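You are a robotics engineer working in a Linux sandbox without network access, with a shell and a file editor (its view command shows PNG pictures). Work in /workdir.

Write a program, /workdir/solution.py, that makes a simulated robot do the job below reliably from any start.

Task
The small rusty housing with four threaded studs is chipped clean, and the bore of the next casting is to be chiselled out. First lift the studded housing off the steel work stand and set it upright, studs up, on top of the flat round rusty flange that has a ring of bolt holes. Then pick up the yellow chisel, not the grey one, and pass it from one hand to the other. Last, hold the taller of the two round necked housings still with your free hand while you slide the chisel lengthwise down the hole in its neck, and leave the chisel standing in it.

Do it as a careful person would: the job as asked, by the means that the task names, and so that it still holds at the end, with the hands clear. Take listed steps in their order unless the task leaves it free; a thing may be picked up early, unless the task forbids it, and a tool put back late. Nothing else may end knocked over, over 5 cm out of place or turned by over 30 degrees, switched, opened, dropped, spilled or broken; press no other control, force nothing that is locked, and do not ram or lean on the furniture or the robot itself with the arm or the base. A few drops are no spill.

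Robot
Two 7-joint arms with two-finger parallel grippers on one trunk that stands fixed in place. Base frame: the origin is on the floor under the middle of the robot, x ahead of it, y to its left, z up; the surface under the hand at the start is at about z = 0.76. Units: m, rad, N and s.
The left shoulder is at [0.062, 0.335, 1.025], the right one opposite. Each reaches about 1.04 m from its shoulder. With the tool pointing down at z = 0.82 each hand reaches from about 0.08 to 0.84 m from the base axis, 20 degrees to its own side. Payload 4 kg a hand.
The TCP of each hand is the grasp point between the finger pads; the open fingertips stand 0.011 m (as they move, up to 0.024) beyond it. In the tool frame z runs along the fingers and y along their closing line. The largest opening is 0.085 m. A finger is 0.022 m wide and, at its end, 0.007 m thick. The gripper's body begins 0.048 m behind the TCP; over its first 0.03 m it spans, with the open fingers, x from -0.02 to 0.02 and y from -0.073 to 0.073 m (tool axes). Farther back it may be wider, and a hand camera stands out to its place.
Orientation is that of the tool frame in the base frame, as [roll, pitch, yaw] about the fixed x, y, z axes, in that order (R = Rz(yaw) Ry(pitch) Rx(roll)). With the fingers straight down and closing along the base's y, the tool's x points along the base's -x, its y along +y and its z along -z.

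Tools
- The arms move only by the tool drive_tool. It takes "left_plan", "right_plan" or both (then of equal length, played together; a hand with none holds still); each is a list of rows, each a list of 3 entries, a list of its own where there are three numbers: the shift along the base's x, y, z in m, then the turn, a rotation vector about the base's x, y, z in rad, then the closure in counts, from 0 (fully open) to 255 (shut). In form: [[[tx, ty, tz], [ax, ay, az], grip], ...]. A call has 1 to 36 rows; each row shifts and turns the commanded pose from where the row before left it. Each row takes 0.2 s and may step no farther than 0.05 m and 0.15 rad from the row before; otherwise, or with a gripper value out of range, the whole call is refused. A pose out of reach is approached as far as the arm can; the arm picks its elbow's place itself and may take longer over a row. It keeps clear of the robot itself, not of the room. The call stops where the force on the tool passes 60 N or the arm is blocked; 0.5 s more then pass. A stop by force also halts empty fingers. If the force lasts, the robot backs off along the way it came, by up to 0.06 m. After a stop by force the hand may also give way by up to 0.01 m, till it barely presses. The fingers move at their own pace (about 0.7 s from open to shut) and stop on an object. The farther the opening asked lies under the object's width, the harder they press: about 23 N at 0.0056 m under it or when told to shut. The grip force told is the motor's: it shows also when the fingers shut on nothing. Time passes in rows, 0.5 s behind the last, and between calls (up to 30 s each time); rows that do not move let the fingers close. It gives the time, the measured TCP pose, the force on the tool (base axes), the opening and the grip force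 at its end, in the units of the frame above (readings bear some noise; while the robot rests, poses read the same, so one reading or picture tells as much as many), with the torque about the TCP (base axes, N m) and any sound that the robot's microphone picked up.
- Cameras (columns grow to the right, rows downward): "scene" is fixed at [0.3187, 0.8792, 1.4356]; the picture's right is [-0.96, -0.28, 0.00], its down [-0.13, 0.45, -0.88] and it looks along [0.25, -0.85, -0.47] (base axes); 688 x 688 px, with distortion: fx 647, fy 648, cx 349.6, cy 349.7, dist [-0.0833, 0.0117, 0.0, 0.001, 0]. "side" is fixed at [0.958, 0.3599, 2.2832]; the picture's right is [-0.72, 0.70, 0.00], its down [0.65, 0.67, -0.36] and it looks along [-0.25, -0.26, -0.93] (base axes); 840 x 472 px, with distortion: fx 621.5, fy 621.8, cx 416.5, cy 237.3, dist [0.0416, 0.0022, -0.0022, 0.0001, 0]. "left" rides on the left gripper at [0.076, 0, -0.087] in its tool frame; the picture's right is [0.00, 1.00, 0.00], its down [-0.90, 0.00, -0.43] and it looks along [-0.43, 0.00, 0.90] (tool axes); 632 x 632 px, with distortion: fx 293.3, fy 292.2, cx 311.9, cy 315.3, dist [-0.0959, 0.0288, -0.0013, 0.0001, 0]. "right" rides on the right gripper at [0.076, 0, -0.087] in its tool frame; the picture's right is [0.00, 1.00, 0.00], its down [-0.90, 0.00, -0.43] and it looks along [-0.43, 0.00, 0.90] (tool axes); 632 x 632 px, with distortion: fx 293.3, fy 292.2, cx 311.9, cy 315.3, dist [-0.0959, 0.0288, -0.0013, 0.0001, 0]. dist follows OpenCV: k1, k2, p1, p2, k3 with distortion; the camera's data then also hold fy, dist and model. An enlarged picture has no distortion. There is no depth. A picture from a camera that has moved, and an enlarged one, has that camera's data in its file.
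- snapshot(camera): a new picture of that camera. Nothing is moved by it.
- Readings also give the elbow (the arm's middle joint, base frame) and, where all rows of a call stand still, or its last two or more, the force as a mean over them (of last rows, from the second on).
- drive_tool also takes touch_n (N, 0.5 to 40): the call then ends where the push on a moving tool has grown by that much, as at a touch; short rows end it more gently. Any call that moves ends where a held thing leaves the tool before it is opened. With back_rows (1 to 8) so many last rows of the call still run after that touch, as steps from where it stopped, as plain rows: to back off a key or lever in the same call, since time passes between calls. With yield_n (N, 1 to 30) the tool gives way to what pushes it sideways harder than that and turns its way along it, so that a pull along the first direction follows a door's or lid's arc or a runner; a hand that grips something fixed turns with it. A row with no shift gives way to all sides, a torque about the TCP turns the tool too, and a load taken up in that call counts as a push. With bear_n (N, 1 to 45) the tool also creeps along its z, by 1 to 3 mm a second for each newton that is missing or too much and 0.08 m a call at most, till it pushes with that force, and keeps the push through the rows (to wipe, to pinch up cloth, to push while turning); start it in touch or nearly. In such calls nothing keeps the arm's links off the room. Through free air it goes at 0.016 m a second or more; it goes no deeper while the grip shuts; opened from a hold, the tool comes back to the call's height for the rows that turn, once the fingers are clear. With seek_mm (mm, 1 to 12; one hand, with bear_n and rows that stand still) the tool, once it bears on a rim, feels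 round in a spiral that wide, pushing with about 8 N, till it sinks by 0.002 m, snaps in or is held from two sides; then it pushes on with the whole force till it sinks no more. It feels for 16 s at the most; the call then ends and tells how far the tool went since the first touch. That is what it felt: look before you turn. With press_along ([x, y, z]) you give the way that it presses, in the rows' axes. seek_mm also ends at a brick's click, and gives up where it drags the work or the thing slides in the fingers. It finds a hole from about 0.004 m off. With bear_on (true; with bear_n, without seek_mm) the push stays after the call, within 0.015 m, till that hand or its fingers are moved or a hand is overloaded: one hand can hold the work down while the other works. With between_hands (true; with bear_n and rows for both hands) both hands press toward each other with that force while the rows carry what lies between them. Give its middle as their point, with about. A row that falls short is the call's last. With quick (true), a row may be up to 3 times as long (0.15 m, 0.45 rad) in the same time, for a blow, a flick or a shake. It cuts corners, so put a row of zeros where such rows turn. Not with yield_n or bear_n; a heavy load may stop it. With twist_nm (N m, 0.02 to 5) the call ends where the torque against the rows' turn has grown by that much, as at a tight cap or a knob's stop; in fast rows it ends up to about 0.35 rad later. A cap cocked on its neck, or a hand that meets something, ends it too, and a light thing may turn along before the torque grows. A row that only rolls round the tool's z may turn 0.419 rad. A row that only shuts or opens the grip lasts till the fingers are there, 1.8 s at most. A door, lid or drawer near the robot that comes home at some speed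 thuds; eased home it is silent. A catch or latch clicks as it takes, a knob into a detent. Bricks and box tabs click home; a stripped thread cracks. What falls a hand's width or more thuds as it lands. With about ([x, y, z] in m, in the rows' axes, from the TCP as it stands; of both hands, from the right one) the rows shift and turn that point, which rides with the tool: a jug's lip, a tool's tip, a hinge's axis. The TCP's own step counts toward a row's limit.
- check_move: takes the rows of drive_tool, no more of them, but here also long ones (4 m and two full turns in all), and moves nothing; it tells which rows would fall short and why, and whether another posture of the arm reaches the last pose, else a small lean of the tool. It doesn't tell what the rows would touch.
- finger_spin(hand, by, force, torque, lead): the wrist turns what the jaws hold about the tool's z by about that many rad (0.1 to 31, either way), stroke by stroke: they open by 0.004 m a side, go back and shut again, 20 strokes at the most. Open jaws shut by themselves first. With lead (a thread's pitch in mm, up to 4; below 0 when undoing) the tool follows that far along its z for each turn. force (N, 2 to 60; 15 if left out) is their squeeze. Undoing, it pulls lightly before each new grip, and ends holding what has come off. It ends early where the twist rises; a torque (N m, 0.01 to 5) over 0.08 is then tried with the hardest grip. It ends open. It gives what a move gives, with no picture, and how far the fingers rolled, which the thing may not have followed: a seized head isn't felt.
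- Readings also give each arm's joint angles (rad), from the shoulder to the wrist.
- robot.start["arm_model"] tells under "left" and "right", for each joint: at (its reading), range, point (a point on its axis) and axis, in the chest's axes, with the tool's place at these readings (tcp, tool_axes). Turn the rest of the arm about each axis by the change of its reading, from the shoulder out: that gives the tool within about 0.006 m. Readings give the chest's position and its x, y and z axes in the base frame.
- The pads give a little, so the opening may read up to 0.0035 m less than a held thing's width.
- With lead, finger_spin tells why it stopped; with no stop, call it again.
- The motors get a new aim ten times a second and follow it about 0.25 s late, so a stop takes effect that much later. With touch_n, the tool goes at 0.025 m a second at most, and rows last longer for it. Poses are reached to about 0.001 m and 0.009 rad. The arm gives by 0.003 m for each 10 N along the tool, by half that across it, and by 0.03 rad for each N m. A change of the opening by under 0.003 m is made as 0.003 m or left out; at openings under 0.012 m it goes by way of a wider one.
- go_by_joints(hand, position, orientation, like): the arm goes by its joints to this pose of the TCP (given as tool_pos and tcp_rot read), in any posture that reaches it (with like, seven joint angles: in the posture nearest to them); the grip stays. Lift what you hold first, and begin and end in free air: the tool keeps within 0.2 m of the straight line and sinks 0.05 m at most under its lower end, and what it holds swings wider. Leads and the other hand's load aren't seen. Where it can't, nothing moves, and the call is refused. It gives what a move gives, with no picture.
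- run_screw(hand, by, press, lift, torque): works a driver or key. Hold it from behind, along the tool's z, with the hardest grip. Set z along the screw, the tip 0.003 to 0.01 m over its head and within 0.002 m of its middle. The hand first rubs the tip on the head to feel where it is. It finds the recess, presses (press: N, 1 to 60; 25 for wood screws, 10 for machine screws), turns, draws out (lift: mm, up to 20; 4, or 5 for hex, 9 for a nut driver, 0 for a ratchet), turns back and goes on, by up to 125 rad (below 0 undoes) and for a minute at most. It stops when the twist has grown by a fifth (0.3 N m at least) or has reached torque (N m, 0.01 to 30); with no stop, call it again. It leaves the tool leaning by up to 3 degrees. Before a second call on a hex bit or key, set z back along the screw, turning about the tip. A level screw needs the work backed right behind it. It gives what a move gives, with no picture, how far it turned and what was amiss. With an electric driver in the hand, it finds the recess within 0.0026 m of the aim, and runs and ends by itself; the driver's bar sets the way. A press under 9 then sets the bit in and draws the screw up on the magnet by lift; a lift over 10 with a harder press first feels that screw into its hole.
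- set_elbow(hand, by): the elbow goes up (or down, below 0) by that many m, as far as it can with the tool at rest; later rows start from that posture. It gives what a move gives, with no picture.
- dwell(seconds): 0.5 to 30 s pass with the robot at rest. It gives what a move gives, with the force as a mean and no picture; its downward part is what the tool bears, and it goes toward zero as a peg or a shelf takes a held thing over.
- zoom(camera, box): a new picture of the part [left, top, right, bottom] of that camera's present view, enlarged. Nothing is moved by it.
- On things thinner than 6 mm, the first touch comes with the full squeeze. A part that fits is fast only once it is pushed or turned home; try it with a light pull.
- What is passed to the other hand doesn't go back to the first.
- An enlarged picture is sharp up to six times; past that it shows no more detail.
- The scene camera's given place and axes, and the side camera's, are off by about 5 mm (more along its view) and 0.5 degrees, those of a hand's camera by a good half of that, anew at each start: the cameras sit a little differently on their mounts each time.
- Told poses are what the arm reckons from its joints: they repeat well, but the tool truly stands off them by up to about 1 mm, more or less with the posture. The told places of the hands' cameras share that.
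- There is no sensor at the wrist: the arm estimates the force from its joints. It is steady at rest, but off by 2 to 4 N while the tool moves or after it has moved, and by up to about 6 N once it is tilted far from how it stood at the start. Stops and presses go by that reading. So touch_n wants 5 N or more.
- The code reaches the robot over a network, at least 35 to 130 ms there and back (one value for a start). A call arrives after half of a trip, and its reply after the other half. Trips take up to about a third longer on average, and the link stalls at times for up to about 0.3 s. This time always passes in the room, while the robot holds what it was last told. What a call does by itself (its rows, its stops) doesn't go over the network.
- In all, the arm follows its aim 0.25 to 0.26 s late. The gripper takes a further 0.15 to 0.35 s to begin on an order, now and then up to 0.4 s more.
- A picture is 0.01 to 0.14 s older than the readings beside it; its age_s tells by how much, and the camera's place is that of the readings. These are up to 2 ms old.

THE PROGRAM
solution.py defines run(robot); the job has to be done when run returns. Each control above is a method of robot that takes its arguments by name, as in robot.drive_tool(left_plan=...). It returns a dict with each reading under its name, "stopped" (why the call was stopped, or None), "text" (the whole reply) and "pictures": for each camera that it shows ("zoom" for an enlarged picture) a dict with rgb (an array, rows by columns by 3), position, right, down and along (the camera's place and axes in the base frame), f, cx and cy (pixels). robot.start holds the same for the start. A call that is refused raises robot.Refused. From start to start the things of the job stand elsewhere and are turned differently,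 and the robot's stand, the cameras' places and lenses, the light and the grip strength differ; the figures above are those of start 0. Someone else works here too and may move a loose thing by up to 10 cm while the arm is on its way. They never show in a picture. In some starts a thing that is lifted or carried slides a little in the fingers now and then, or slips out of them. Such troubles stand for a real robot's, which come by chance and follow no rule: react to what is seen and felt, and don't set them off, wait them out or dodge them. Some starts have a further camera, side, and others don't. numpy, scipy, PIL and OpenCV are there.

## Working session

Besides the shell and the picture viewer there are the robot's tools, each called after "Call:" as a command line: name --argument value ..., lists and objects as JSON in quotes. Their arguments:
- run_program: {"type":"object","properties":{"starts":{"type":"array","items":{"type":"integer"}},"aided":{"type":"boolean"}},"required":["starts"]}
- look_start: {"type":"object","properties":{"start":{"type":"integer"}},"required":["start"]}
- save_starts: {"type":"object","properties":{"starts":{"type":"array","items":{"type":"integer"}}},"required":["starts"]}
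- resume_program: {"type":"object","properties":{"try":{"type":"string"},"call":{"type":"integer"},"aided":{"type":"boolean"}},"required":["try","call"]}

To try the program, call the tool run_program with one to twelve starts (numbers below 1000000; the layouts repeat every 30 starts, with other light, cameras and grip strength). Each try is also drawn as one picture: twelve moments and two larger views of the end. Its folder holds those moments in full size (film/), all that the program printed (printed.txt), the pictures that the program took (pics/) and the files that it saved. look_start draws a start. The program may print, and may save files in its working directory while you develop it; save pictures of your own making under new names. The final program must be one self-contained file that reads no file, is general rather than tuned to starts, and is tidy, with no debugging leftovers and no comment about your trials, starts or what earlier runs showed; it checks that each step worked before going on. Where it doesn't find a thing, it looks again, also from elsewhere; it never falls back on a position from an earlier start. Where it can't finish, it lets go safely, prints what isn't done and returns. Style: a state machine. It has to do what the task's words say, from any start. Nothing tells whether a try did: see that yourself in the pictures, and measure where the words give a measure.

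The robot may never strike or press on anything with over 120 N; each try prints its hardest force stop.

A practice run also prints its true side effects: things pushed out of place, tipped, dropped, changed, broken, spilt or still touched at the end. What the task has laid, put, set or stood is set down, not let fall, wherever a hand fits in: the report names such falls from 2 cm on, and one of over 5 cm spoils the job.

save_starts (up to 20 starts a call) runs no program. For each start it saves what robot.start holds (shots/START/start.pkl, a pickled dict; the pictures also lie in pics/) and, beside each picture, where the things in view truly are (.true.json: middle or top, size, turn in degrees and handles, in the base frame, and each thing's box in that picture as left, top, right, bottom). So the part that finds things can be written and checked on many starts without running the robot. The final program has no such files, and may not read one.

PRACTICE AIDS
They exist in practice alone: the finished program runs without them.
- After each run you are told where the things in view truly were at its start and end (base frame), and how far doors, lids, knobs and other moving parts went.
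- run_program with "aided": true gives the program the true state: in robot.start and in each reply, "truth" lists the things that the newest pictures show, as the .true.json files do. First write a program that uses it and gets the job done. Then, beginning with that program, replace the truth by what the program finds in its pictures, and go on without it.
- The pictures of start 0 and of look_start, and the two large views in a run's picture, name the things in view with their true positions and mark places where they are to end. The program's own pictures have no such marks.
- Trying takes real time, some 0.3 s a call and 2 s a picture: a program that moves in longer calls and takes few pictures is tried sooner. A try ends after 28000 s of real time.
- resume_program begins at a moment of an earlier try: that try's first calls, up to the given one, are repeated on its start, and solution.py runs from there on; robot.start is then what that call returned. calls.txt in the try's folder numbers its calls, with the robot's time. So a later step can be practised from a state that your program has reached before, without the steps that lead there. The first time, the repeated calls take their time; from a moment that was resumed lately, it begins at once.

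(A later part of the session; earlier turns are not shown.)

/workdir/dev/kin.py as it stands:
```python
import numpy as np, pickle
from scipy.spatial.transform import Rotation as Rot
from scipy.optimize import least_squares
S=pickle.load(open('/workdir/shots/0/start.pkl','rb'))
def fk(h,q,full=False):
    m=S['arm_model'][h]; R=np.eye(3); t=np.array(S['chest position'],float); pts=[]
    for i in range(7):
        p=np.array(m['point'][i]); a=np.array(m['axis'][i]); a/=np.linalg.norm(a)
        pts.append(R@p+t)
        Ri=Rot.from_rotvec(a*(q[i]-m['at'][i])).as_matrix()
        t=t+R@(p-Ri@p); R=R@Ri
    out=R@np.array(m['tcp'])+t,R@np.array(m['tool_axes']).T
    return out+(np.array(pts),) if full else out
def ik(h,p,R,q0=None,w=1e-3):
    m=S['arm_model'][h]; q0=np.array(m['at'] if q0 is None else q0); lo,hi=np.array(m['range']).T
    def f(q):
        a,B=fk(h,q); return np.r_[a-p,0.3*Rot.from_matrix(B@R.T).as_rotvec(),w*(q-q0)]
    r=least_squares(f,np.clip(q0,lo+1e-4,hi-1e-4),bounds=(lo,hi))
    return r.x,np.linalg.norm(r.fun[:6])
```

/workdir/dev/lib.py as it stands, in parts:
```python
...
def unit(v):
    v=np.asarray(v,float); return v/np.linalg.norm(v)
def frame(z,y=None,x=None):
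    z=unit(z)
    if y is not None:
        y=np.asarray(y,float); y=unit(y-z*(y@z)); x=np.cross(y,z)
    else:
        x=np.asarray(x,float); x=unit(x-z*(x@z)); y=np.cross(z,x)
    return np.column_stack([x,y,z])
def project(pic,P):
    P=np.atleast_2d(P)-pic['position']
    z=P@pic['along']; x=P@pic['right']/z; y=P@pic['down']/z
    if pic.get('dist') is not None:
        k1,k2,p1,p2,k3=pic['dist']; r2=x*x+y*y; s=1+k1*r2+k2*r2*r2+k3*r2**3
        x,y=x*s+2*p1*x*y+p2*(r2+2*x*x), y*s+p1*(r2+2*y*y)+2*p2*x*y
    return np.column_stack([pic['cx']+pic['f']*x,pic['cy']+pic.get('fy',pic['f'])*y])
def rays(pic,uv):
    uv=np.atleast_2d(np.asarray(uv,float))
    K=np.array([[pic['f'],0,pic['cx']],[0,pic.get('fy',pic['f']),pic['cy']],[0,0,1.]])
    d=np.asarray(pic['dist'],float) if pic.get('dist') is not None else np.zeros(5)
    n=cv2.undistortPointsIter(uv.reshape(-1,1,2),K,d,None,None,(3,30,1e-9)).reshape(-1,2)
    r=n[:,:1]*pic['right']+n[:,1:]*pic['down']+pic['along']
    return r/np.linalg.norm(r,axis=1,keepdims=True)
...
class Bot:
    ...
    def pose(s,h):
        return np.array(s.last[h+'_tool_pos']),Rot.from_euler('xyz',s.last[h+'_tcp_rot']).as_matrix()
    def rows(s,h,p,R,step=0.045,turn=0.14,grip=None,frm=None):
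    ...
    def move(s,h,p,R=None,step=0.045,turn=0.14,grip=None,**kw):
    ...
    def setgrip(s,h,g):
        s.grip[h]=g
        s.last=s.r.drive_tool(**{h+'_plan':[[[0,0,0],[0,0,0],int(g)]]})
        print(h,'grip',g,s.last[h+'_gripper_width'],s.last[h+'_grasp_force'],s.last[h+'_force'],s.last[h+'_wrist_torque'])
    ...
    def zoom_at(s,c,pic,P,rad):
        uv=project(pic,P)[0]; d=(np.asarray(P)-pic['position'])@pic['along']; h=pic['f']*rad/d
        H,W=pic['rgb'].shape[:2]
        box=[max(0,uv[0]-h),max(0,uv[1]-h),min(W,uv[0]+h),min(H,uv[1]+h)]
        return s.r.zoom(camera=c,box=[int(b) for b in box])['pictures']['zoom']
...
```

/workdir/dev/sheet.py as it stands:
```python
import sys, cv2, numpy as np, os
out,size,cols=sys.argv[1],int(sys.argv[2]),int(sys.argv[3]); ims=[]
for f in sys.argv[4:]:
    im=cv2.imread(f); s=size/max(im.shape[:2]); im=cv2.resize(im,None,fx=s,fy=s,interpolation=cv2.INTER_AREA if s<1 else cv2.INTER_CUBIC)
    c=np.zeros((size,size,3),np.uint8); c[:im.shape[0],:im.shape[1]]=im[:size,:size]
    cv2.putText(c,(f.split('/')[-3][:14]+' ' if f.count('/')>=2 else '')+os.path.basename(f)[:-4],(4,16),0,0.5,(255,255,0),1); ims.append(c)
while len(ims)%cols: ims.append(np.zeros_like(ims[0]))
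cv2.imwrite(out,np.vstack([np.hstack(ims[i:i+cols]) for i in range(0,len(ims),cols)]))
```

View /workdir/view/a.png

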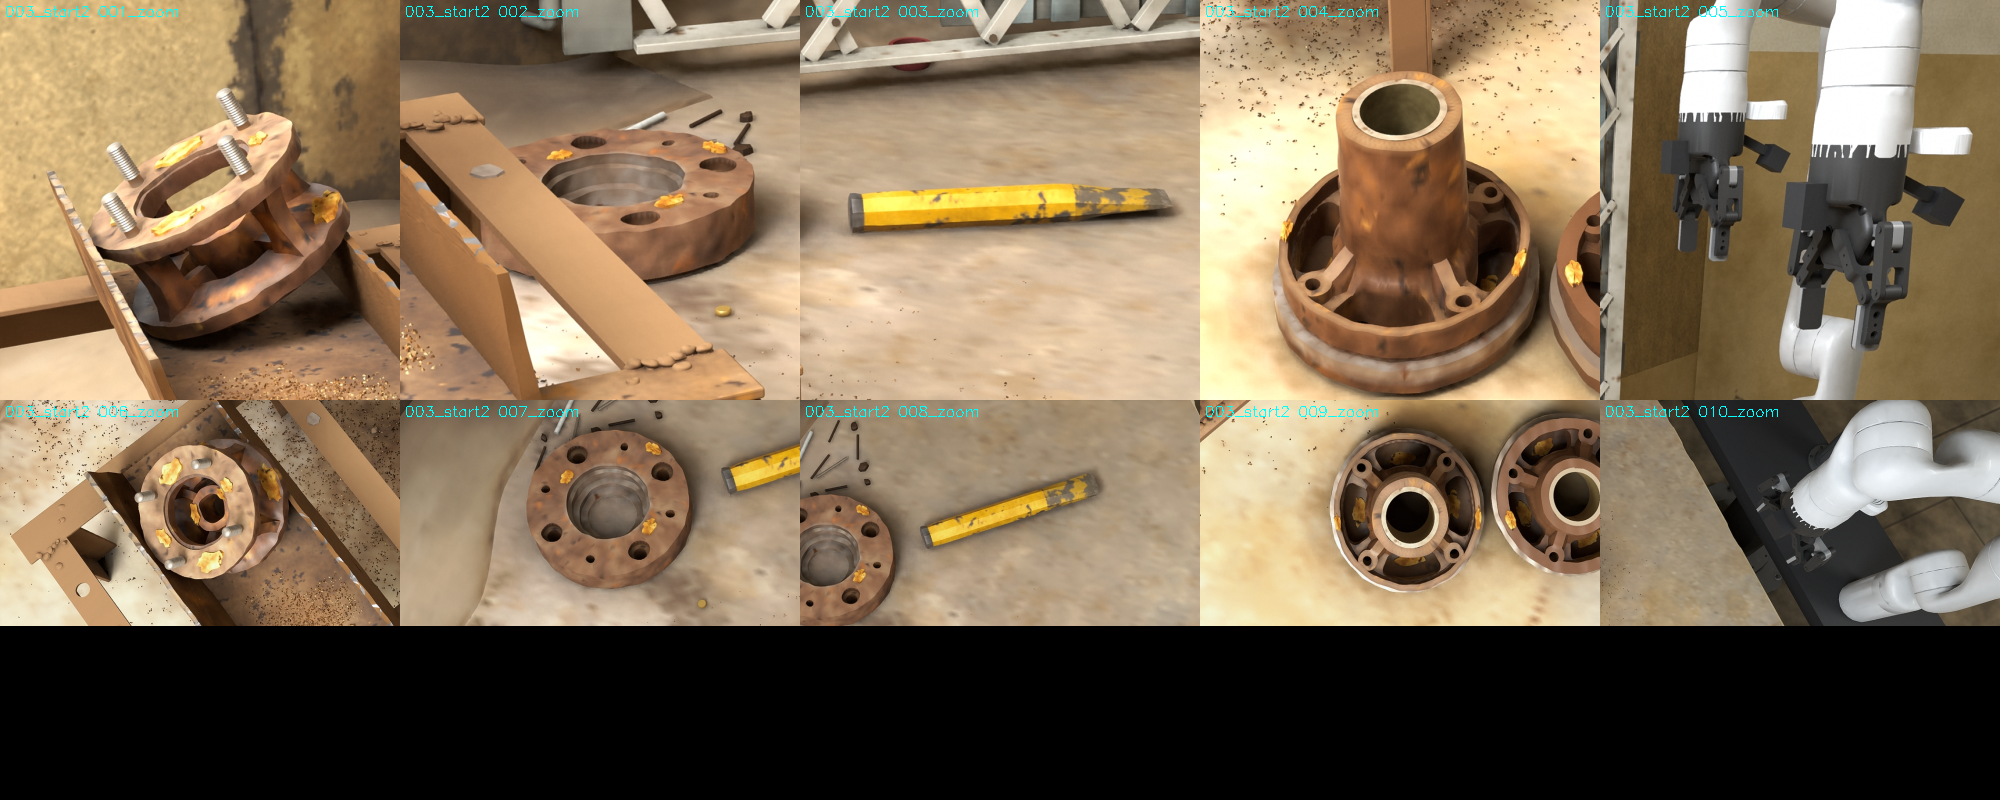

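View /workdir/view/b.png

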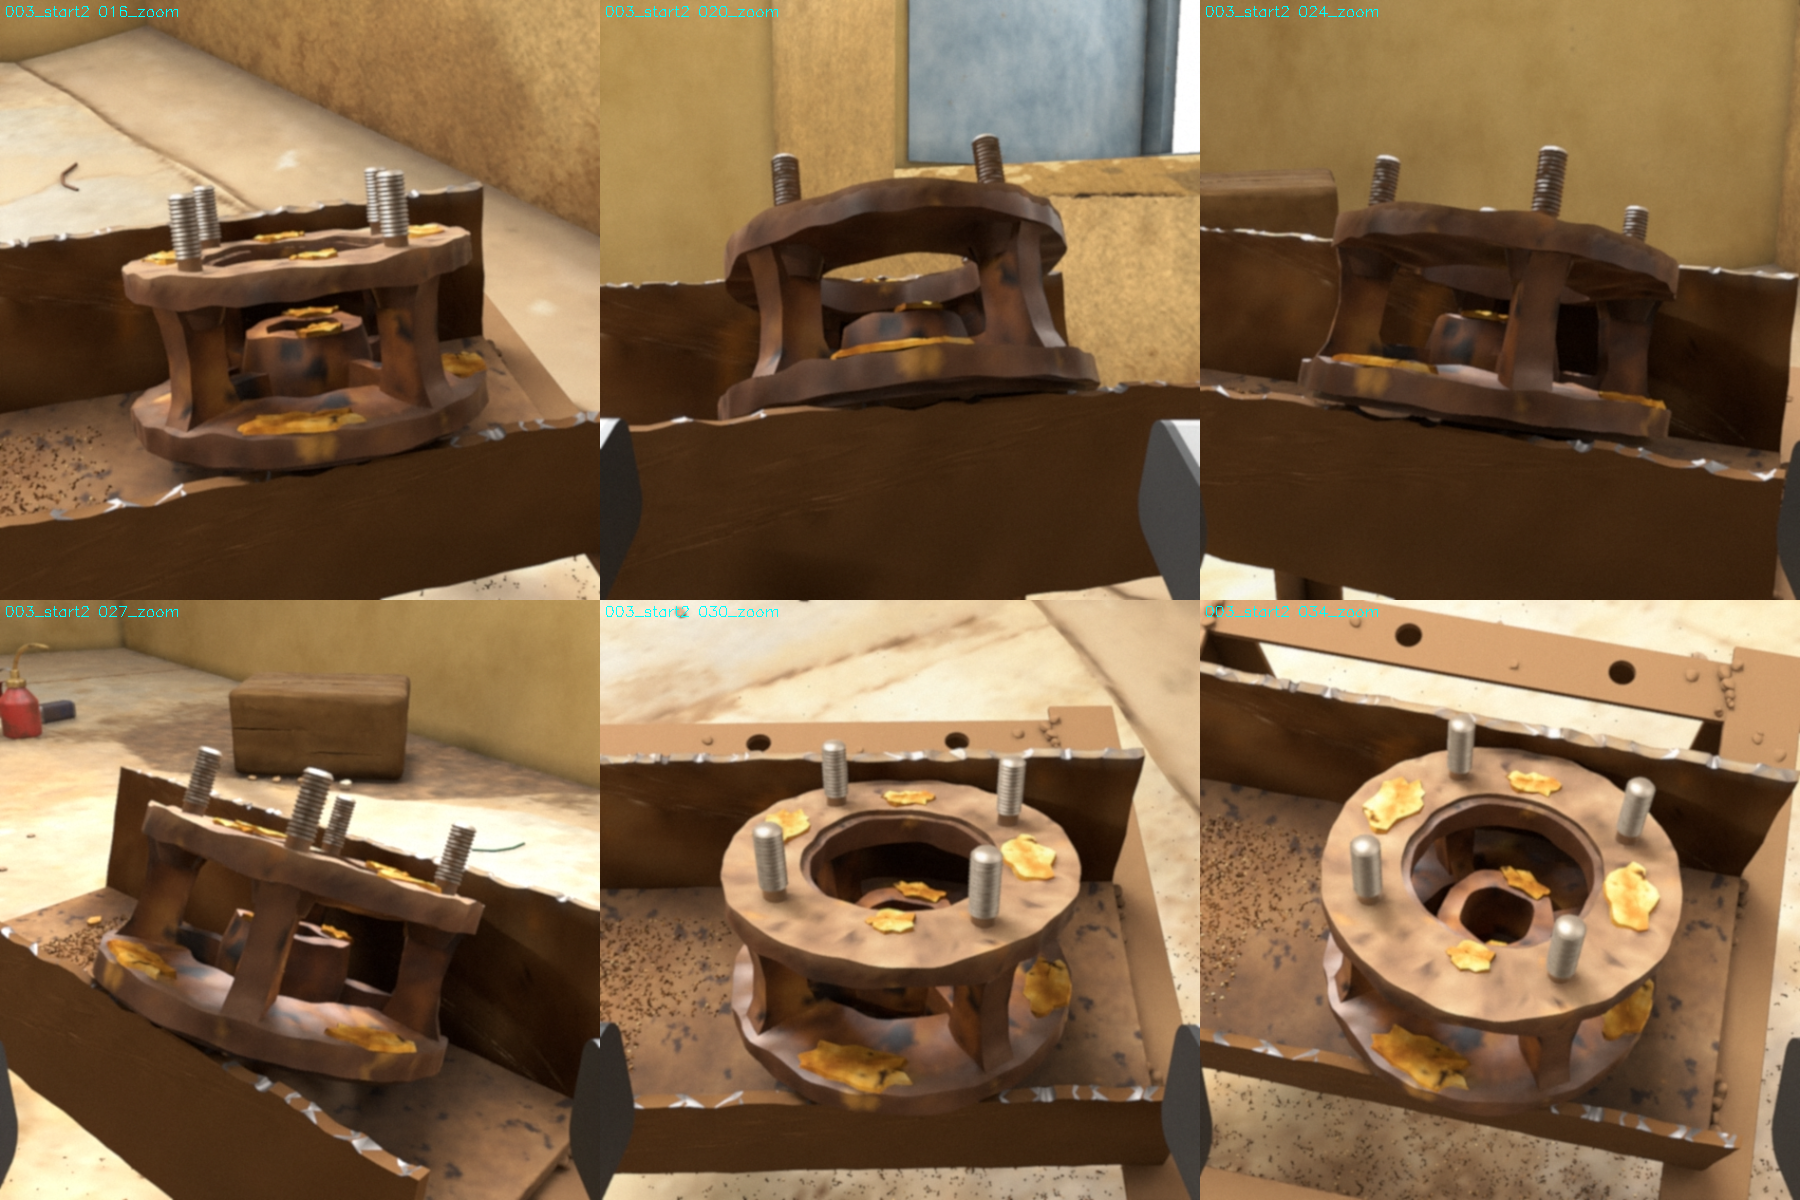

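```bash
cd /workdir && cat > dev/util.py <<'EOF'
import sys; sys.path.insert(0,'/workdir/dev')
from lib import *
import glob, os
def load(f):
    f=f.replace('.png','').replace('.json','')
    p=json.load(open(f+'.json'))
    for k in ('position','right','down','along','dist'):
        if k in p: p[k]=np.array(p[k],float)
    p['rgb']=cv2.imread(f+'.png')[:,:,::-1].copy(); return p
def tri(obs):
    A=np.zeros((3,3)); b=np.zeros(3)
    for pic,uv in obs:
        r=rays(pic,uv)[0]; M=np.eye(3)-np.outer(r,r); A+=M; b+=M@pic['position']
    X=np.linalg.solve(A,b)
    return X,[np.linalg.norm(project(p,X)[0]-uv).round(1) for p,uv in obs]
def onplane(pic,uv,P,n):
    r=rays(pic,uv); t=((np.asarray(P)-pic['position'])@n)/(r@n); return pic['position']+r*t[:,None]
EOF
cat > dev/t1.py <<'EOF'
from util import *
d='/workdir/runs/003_start2/pics/'
off={16:(0,0),20:(600,0),24:(1200,0),27:(0,600),30:(600,600),34:(1200,600)}
pics={k:load(d+'%03d_zoom'%k) for k in off}
def o(k,u,v): 
    s=max(pics[k]['rgb'].shape[:2])/600
    return pics[k],(np.array([u,v])-off[k])*s
A=[o(30,768,828),o(34,1365,845),o(16,180,196),o(27,210,750),o(24,1387,158),o(20,785,156)]
B=[o(30,986,852),o(34,1568,925),o(16,391,173),o(27,317,772),o(24,1553,149),o(20,986,137)]
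C=[o(30,1011,763),o(34,1639,787),o(16,376,170),o(27,464,828),o(24,1637,208)]
D=[o(30,834,746),o(34,1461,722),o(16,203,188),o(27,345,800)]
X=[]
for s in (A,B,C,D):
    x,e=tri(s); print(x.round(4),e); X.append(x)
X=np.array(X); c=X.mean(0); n=np.linalg.svd(X-c)[2][2]; n*=np.sign(n[2]); print(c,n,np.degrees(np.arccos(n[2])),np.degrees(np.arctan2(n[1],n[0])),np.linalg.norm(X-c,axis=1))
print('centre below tips', (c-[0.872,0.003,1.022])@n, c-n*((c-[0.872,0.003,1.022])@n))
ex=unit((X[2]+X[3]-X[0]-X[1])); ex=unit(ex-n*(ex@n)); ey=np.cross(n,ex); print(ex,ey)
np.save('/workdir/dev/h0.npy',np.array([c,ex,ey,n]))
t=np.linspace(0,2*np.pi,90)
ims=[]
for k,p in pics.items():
    im=p['rgb'][:,:,::-1].copy()
    for r,h in ((0.0535,-0.0185),(0.0535,-0.027),(0.028,-0.0185),(0.055,-0.065),(0.055,-0.074)):
        P=c+n*h+r*(np.outer(np.cos(t),ex)+np.outer(np.sin(t),ey))
        for u in project(p,P): cv2.circle(im,tuple(np.round(u).astype(int)),1,(0,255,0),-1)
    ims.append(cv2.resize(im,(632,632)))
cv2.imwrite('/workdir/view/a.png',np.vstack([np.hstack(ims[:3]),np.hstack(ims[3:])]))
EOF
cd dev && python3 t1.py
```

```text
[0.8591 0.0359 1.0646] [np.float64(1.6), np.float64(2.6), np.float64(2.5), np.float64(1.5), np.float64(0.8), np.float64(2.2)]
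[ 0.8617 -0.021   1.0703] [np.float64(1.8), np.float64(0.5), np.float64(0.5), np.float64(2.3), np.float64(0.8), np.float64(2.0)]
[ 0.9142 -0.0211  1.0464] [np.float64(1.7), np.float64(0.2), np.float64(0.9), np.float64(2.7), np.float64(2.2)]
[0.9122 0.0362 1.0405] [np.float64(0.7), np.float64(1.3), np.float64(1.9), np.float64(2.5)]
[0.88679149 0.00751779 1.05544563] [0.41155858 0.10827223 0.90492909] 25.18626525890966 14.739310612517702 [0.04070202 0.04075739 0.04060325 0.04110764]
centre below tips 0.03684263733302367 [0.87162859 0.00352875 1.02210565]
[ 9.10240136e-01  8.84415664e-04 -4.14079838e-01] [-0.04563368  0.99412089 -0.09818974]
```

View /workdir/view/a.png

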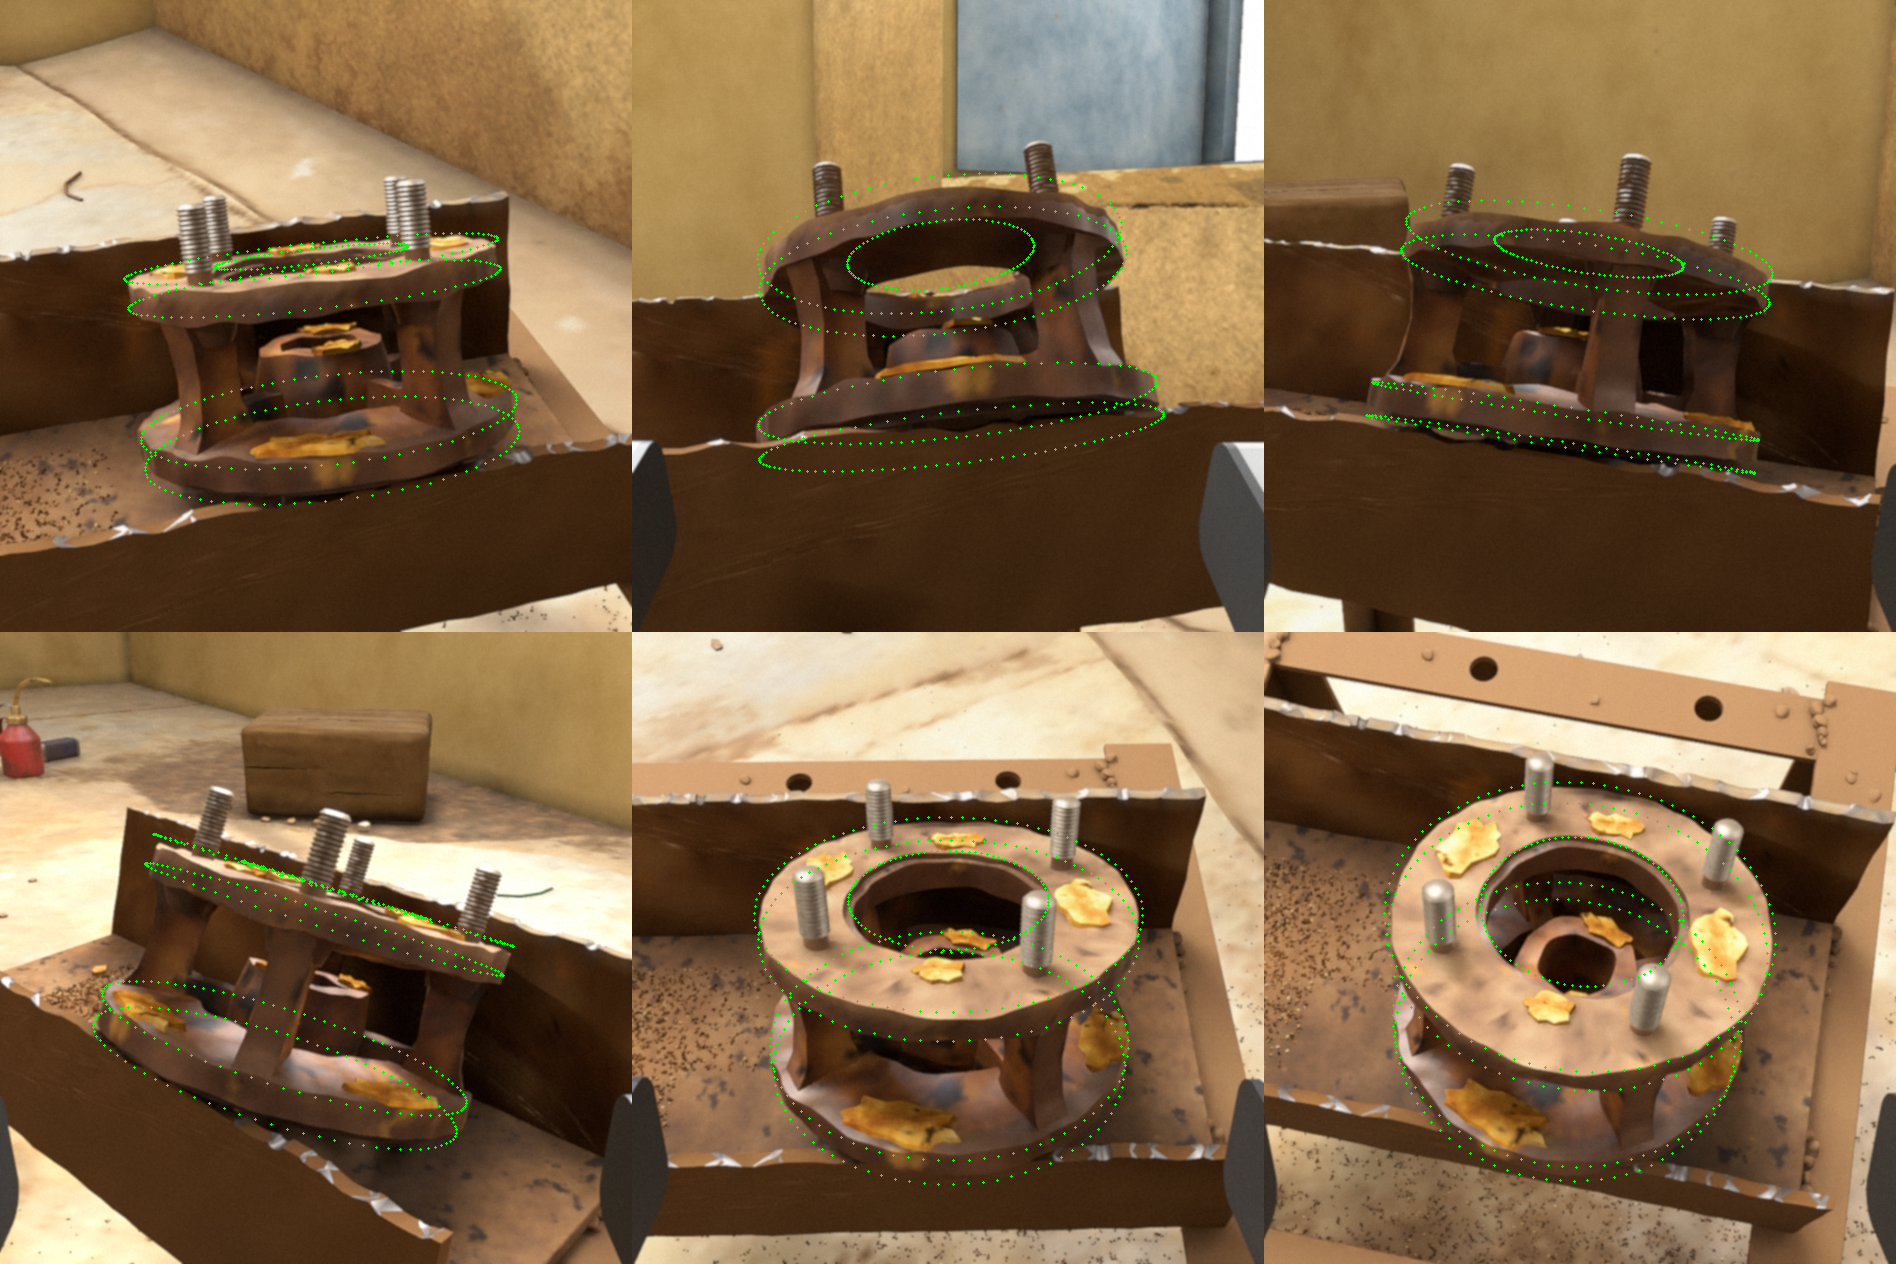

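```bash
cd /workdir/dev && cat > ex2.py <<'EOF'

def counts(w): return int(np.clip(round(255*(1-w/0.085)),0,255))
def run(robot):
    b=Bot(robot); T={t['name']:t for t in robot.start['truth']}
    H=np.array(T['studded suction housing']['centre']); F=np.array(T['adapter flange']['centre'])
    P=robot.start['pictures']
    n=unit([0.4116,0.1083,0.9049]); ex=unit([0.9102,0.0009,-0.4141])
    R=frame(ex,y=n); G=H+n*0.013-ex*0.040
    def show():
        z=b.zoom_at('scene',P['scene'],b.pose('right')[0],0.12)
        r=robot.snapshot(camera='right')
        print([ (t['centre'],t['yaw'],t['tilt']) for t in r['truth'] if 'stud' in t['name']], 'rel', [((np.array(t['centre'])-b.pose('right')[0])@b.pose('right')[1]).round(4) for t in r['truth'] if 'stud' in t['name']])
    b.move('left',[0.35,0.35,1.16])
    b.move('right',G-ex*0.12,R)
    for w in (0.06,0.04,0.03,0.024):
        b.setgrip('right',counts(w))
    show()
    b.move('right',G-ex*0.045,R)
    b.move('right',G,R,touch_n=8)
    show()
    r=robot.dwell(seconds=0.5); print('F0',r['right_force'],r['right_wrist_torque'])
    b.setgrip('right',255)
    show()
    b.move('right',G+unit(n+[0,0,1])*0.06,R,step=0.01)
    r=robot.dwell(seconds=0.5); print('F1',r['right_force'],r['right_wrist_torque'],r['right_gripper_width'])
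    show()
    R2=frame([1,0,0],y=[0,0,1])
    b.move('right',G+[-0.05,0,0.08],R2,step=0.02,turn=0.08)
    r=robot.dwell(seconds=3); print('F2',r['right_force'],r['right_wrist_torque'],r['right_gripper_width'])
    show()
    b.move('right',[0.68,-0.25,1.08],R2,step=0.03)
    show()
    b.move('right',[F[0]-0.04,F[1],0.92],R2,step=0.03)
    show()
    b.move('right',[F[0]-0.04,F[1],0.86],R2,step=0.02)
    show()
EOF
cat lib.py ex2.py > ../solution.py
```

```text
(no output)
```

Call:
run_program --starts '[0]' --aided true

```text
start 0: the program ran to its end; ended at 36 s after 33 calls; force stops 0; side effects: suction housing is still touched; picture: runs/004_start0/film.png
truly, at the start (base frame, m): studded suction housing middle [0.873, 0.053, 1.022], turned -87.0 degrees; adapter flange middle [0.693, -0.411, 0.775], turned -82.0 degrees; yellow cold chisel middle [0.443, -0.293, 0.771], turned -104.0 degrees; tall bearing housing middle [0.744, 0.363, 0.819], turned -65.0 degrees; tall housing bush top [0.744, 0.363, 0.76], turned -90.0 degrees
truly, at the end (base frame, m): studded suction housing middle [0.692, -0.411, 0.848], turned -91.0 degrees; adapter flange middle [0.693, -0.411, 0.775], turned -82.0 degrees; yellow cold chisel middle [0.443, -0.293, 0.771], turned -104.0 degrees; tall bearing housing middle [0.744, 0.363, 0.819], turned -65.0 degrees; tall housing bush top [0.744, 0.363, 0.76], turned -90.0 degrees; rusty wire offcut middle [0.651, -0.497, 0.761], turned 168.0 degrees; swarf crumb middle [0.615, -0.509, 0.762], turned 10.0 degrees; steel wire offcut middle [0.646, -0.523, 0.761], turned -167.0 degrees; rusty wire offcut middle [0.658, -0.529, 0.761], turned -146.0 degrees; welding rod stub middle [0.68, -0.542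, 0.762], turned -134.0 degrees; rusty wire offcut middle [0.628, -0.564, 0.761], turned -134.0 degrees; grey cold chisel middle [0.792, -0.246, 0.769], turned -62.0 degrees; brass slug middle [0.74, -0.207, 0.761], turned -90.0 degrees; red thread cap middle [0.497, -0.693, 0.768], turned -90.0 degrees; lattice gate middle [0.476, -0.636, 1.183], turned to 0.0 degrees (shut 32.0, open -35.0)
truly, parts that move: lattice gate turns from 32 (shut) to -35 (open) degrees: 0 at the start, 0 to 0 on the way, 0 at the end
left at [0.35   0.3502 1.1597] err [ 0.      0.0002 -0.0003] 0.003 F [-1.8, -1.4, -0.2] w 0.0853 q [1.052, -0.147, 0.963, 1.569, 0.12, 1.656, 3.06]
right at [0.7335 0.0543 1.0996] err [ 0.0008  0.     -0.0004] 0.004 F [-4.2, -0.5, -1.6] w 0.0853 q [1.271, 0.824, 0.993, 1.339, 0.195, 0.321, 0.707]
right grip 75 0.06 0.0 [-4.2, -0.5, -1.8] [0.04, -0.44, -0.19]
right grip 135 0.04 0.1 [-4.2, -0.6, -1.8] [0.05, -0.44, -0.18]
right grip 165 0.03 0.0 [-4.2, -0.5, -1.8] [0.05, -0.44, -0.19]
right grip 183 0.024 0.0 [-4.2, -0.6, -1.8] [0.04, -0.45, -0.18]
[([0.873, 0.053, 1.022], -87.0, 25)] rel [array([ 0.0002, -0.0124,  0.1591])]
right at [0.8005 0.0539 1.0697] err [-0.0005 -0.0004  0.0007] 0.005 F [-4.2, 0.4, -1.6] w 0.024 q [1.087, 0.934, 0.892, 1.157, 0.173, 0.325, 0.721]
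right at [0.8423 0.0543 1.0496] err [ 0.0004 -0.0001 -0.0007] 0.006 F [-3.6, -0.9, -0.8] w 0.024 q [0.972, 1.005, 0.82, 1.016, 0.161, 0.342, 0.747]
[([0.873, 0.053, 1.022], -87.0, 25)] rel [array([-0.0002, -0.0126,  0.0393])]
F0 [-3.5, -1.0, -0.7] [0.22, -0.26, -0.12]
right grip 255 0.0085 22.5 [-4.8, -1.2, -0.1] [0.17, -0.04, -0.11]
[([0.872, 0.053, 1.022], -87.0, 25)] rel [array([-0.0002, -0.0114,  0.0383])]
right at [0.8547 0.0565 1.1078] err [ 0.0001 -0.0012 -0.0011] 0.005 F [-1.3, 0.9, -10.2] w 0.0085 q [0.904, 0.969, 0.768, 0.833, 0.11, 0.51, 0.867]
F1 [-1.8, 0.2, -10.4] [0.11, -0.11, -0.24] 0.0085
[([0.885, 0.056, 1.083], -88.0, 26)] rel [array([ 0.0005, -0.0099,  0.0379])]
right at [0.7924 0.0557 1.1338] err [0.0005 0.0013 0.0035] 0.003 F [-1.8, 2.8, -9.9] w 0.0085 q [1.328, 1.271, 1.496, 1.356, -0.002, -0.016, 0.314]
F2 [-2.1, 2.6, -10.3] [0.06, 0.13, -0.46] 0.0085
[([0.831, 0.055, 1.122], -90.0, 1)] rel [array([-0.0006, -0.0118,  0.0386])]
right at [ 0.6789 -0.25    1.079 ] err [-0.0011  0.     -0.001 ] 0.006 F [-4.1, -0.6, -10.5] w 0.0085 q [1.121, 1.173, 1.492, 2.304, 0.103, -1.154, 0.349]
[([0.718, -0.25, 1.068], -90.0, 0)] rel [array([-0.0001, -0.0112,  0.039 ])]
right at [ 0.6528 -0.4112  0.9203] err [-0.0002 -0.0002  0.0003] 0.004 F [-1.7, 0.5, -9.5] w 0.0085 q [0.546, 1.604, 1.185, 2.335, -0.23, -1.826, 0.262]
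[([0.692, -0.411, 0.909], -90.0, 1)] rel [array([ 0.0001, -0.0113,  0.0392])]
right at [ 0.6536 -0.4106  0.8594] err [ 0.0006  0.0004 -0.0006] 0.007 F [-2.3, 0.7, -8.3] w 0.0085 q [0.55, 1.712, 1.035, 2.253, -0.393, -1.798, 0.318]
[([0.692, -0.411, 0.848], -91.0, 1)] rel [array([-0.0001, -0.0115,  0.0384])]
```

```bash
cd /workdir && ls runs/004_start0/pics/*.png | tr '\n' ' '; Z=($(ls runs/004_start0/pics/*zoom*.png)); R=($(ls runs/004_start0/pics/*right*.png)); python3 dev/sheet.py view/a.png 480 4 ${Z[1]} ${Z[3]} ${Z[4]} ${Z[7]} ${R[1]} ${R[2]} ${R[5]} ${R[7]}
```

```text
runs/004_start0/pics/000_left.png runs/004_start0/pics/000_right.png runs/004_start0/pics/000_scene.png runs/004_start0/pics/000_side.png runs/004_start0/pics/009_zoom.png runs/004_start0/pics/010_right.png runs/004_start0/pics/013_zoom.png runs/004_start0/pics/014_right.png runs/004_start0/pics/018_zoom.png runs/004_start0/pics/019_right.png runs/004_start0/pics/022_zoom.png runs/004_start0/pics/023_right.png runs/004_start0/pics/028_zoom.png runs/004_start0/pics/029_right.png runs/004_start0/pics/031_zoom.png runs/004_start0/pics/032_right.png runs/004_start0/pics/035_zoom.png runs/004_start0/pics/036_right.png runs/004_start0/pics/038_zoom.png runs/004_start0/pics/039_right.png 
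```

View /workdir/view/a.png

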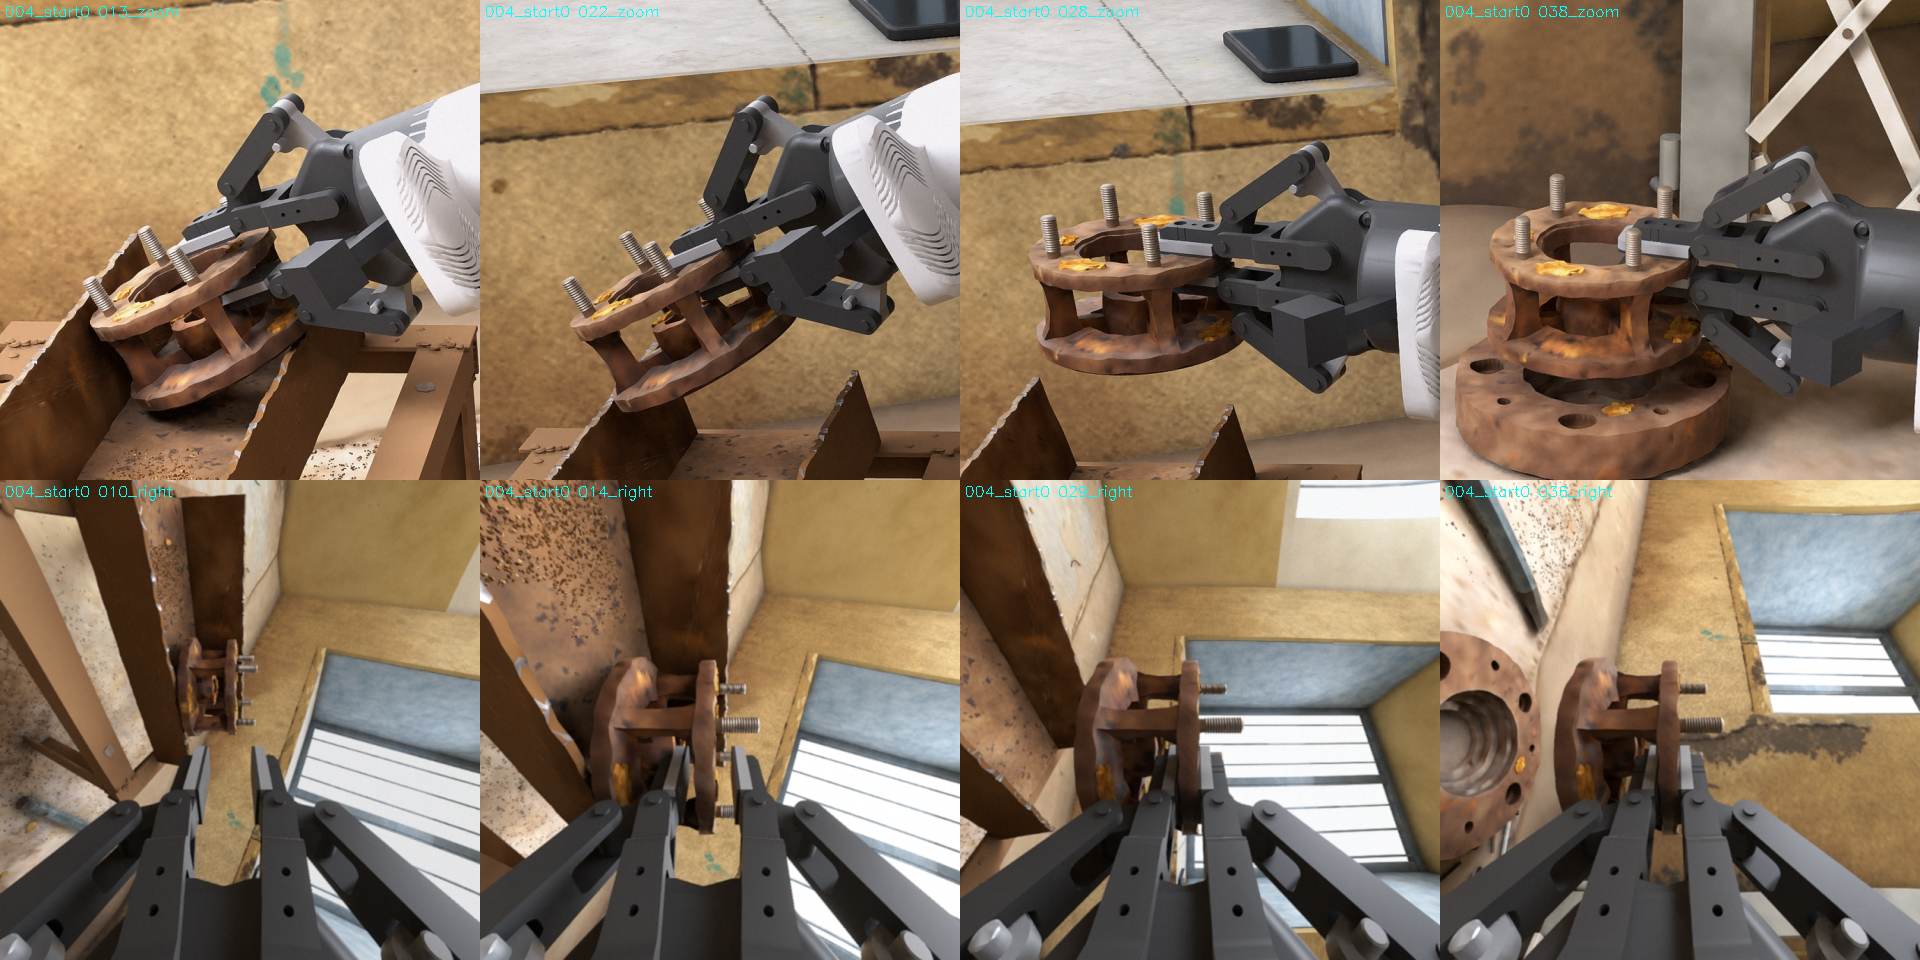

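```bash
cd /workdir/dev && cat >> util.py <<'EOF'
def topview(pic,z,x0,x1,y0,y1,res):
    xs=np.arange(x1,x0,-res); ys=np.arange(y1,y0,-res); X,Y=np.meshgrid(xs,ys,indexing='ij')
    uv=project(pic,np.stack([X,Y,np.full_like(X,z)],-1).reshape(-1,3)).astype(np.float32).reshape(len(xs),len(ys),2)
    return cv2.remap(pic['rgb'],uv[...,0],uv[...,1],cv2.INTER_LINEAR)
EOF
cat > t2.py <<'EOF'
from util import *
ims=[]
for s,z in ((0,0.76),(0,0.955)):
    p=load(f'/workdir/shots/{s}/pics/000_side'); res=0.0015
    im=topview(p,z,0.2,1.2,-0.8,0.7,res)[:,:,::-1].copy()
    for x in np.arange(0.2,1.21,0.1):
        v=int((1.2-x)/res); cv2.line(im,(0,v),(im.shape[1],v),(255,255,0),1); cv2.putText(im,'%.1f'%x,(2,v-2),0,0.4,(0,0,255),1)
    for y in np.arange(-0.8,0.71,0.1):
        u=int((0.7-y)/res); cv2.line(im,(u,0),(u,im.shape[0]),(255,255,0),1); cv2.putText(im,'%.1f'%y,(u+2,12),0,0.4,(0,0,255),1)
    ims.append(im)
cv2.imwrite('/workdir/view/a.png',np.hstack(ims))
EOF
python3 t2.py
```

```text
(no output)
```

View /workdir/view/a.png

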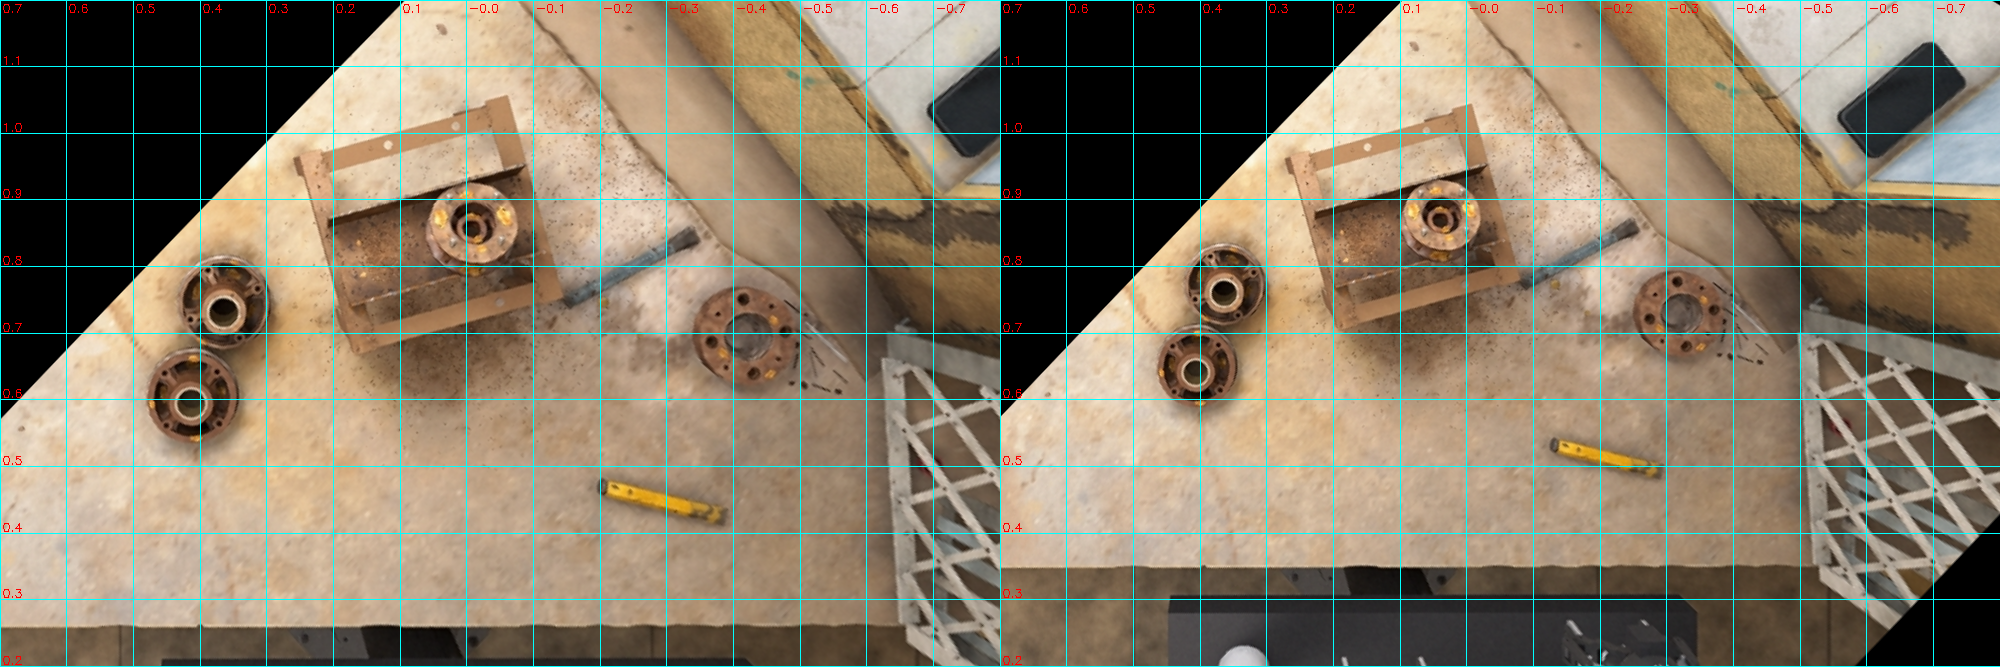

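```bash
cd /workdir && ls . dev runs && cat > dev/t3.py <<'EOF'
from util import *
from kin import *
# gripper silhouette: rectify the scene views onto the tool's x-z plane
ims=[]
for s,h in ((0,'left'),(19,'left'),(14,'left'),(17,'left')):
    d=pickle.load(open(f'/workdir/shots/{s}/start.pkl','rb')); p=d['pictures']['scene']
    t=np.array(d[h+'_tool_pos']); R=Rot.from_euler('xyz',d[h+'_tcp_rot']).as_matrix()
    res=0.0007; a=np.arange(-0.16,0.16,res); z=np.arange(-0.36,0.04,res); A,Z=np.meshgrid(a,z)
    ax=R[:,0] if s in (0,19) else R[:,1]
    P=t+A[...,None]*ax+Z[...,None]*R[:,2]
    uv=project(p,P.reshape(-1,3)).astype(np.float32).reshape(A.shape+(2,))
    im=cv2.remap(p['rgb'],uv[...,0],uv[...,1],cv2.INTER_CUBIC)[:,:,::-1].copy()
    im=(255*(im/255.)**0.6).astype(np.uint8)
    for x in np.arange(-0.15,0.16,0.05):
        u=int((x+0.16)/res); cv2.line(im,(u,0),(u,im.shape[0]),(255,255,0),1); cv2.putText(im,'%.2f'%x,(u+2,12),0,0.4,(0,0,255),1)
    for y in np.arange(-0.35,0.04,0.05):
        v=int((y+0.36)/res); cv2.line(im,(0,v),(im.shape[1],v),(255,255,0),1); cv2.putText(im,'%.2f'%y,(2,v-2),0,0.4,(0,0,255),1)
    ims.append(im)
cv2.imwrite('/workdir/view/a.png',np.hstack(ims))
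for h in ('left','right'):
    m=S['arm_model'][h]; P=np.array(m['point']+[m['tcp']]); print(np.linalg.norm(np.diff(P,axis=0),axis=1).round(4))
EOF
cd dev && python3 t3.py
```

```text
.:
dev
pics
runs
shots
solution.py
start0
view

dev:
ex1.py
ex2.py
h0.npy
kin.py
lib.py
sheet.py
t1.py
t2.py
util.py

runs:
003_start2
004_start0
[0.1285 0.2104 0.2105 0.2086 0.1059 0.1675 0.142 ]
[0.1285 0.2105 0.2104 0.2085 0.1059 0.1674 0.1421]
```

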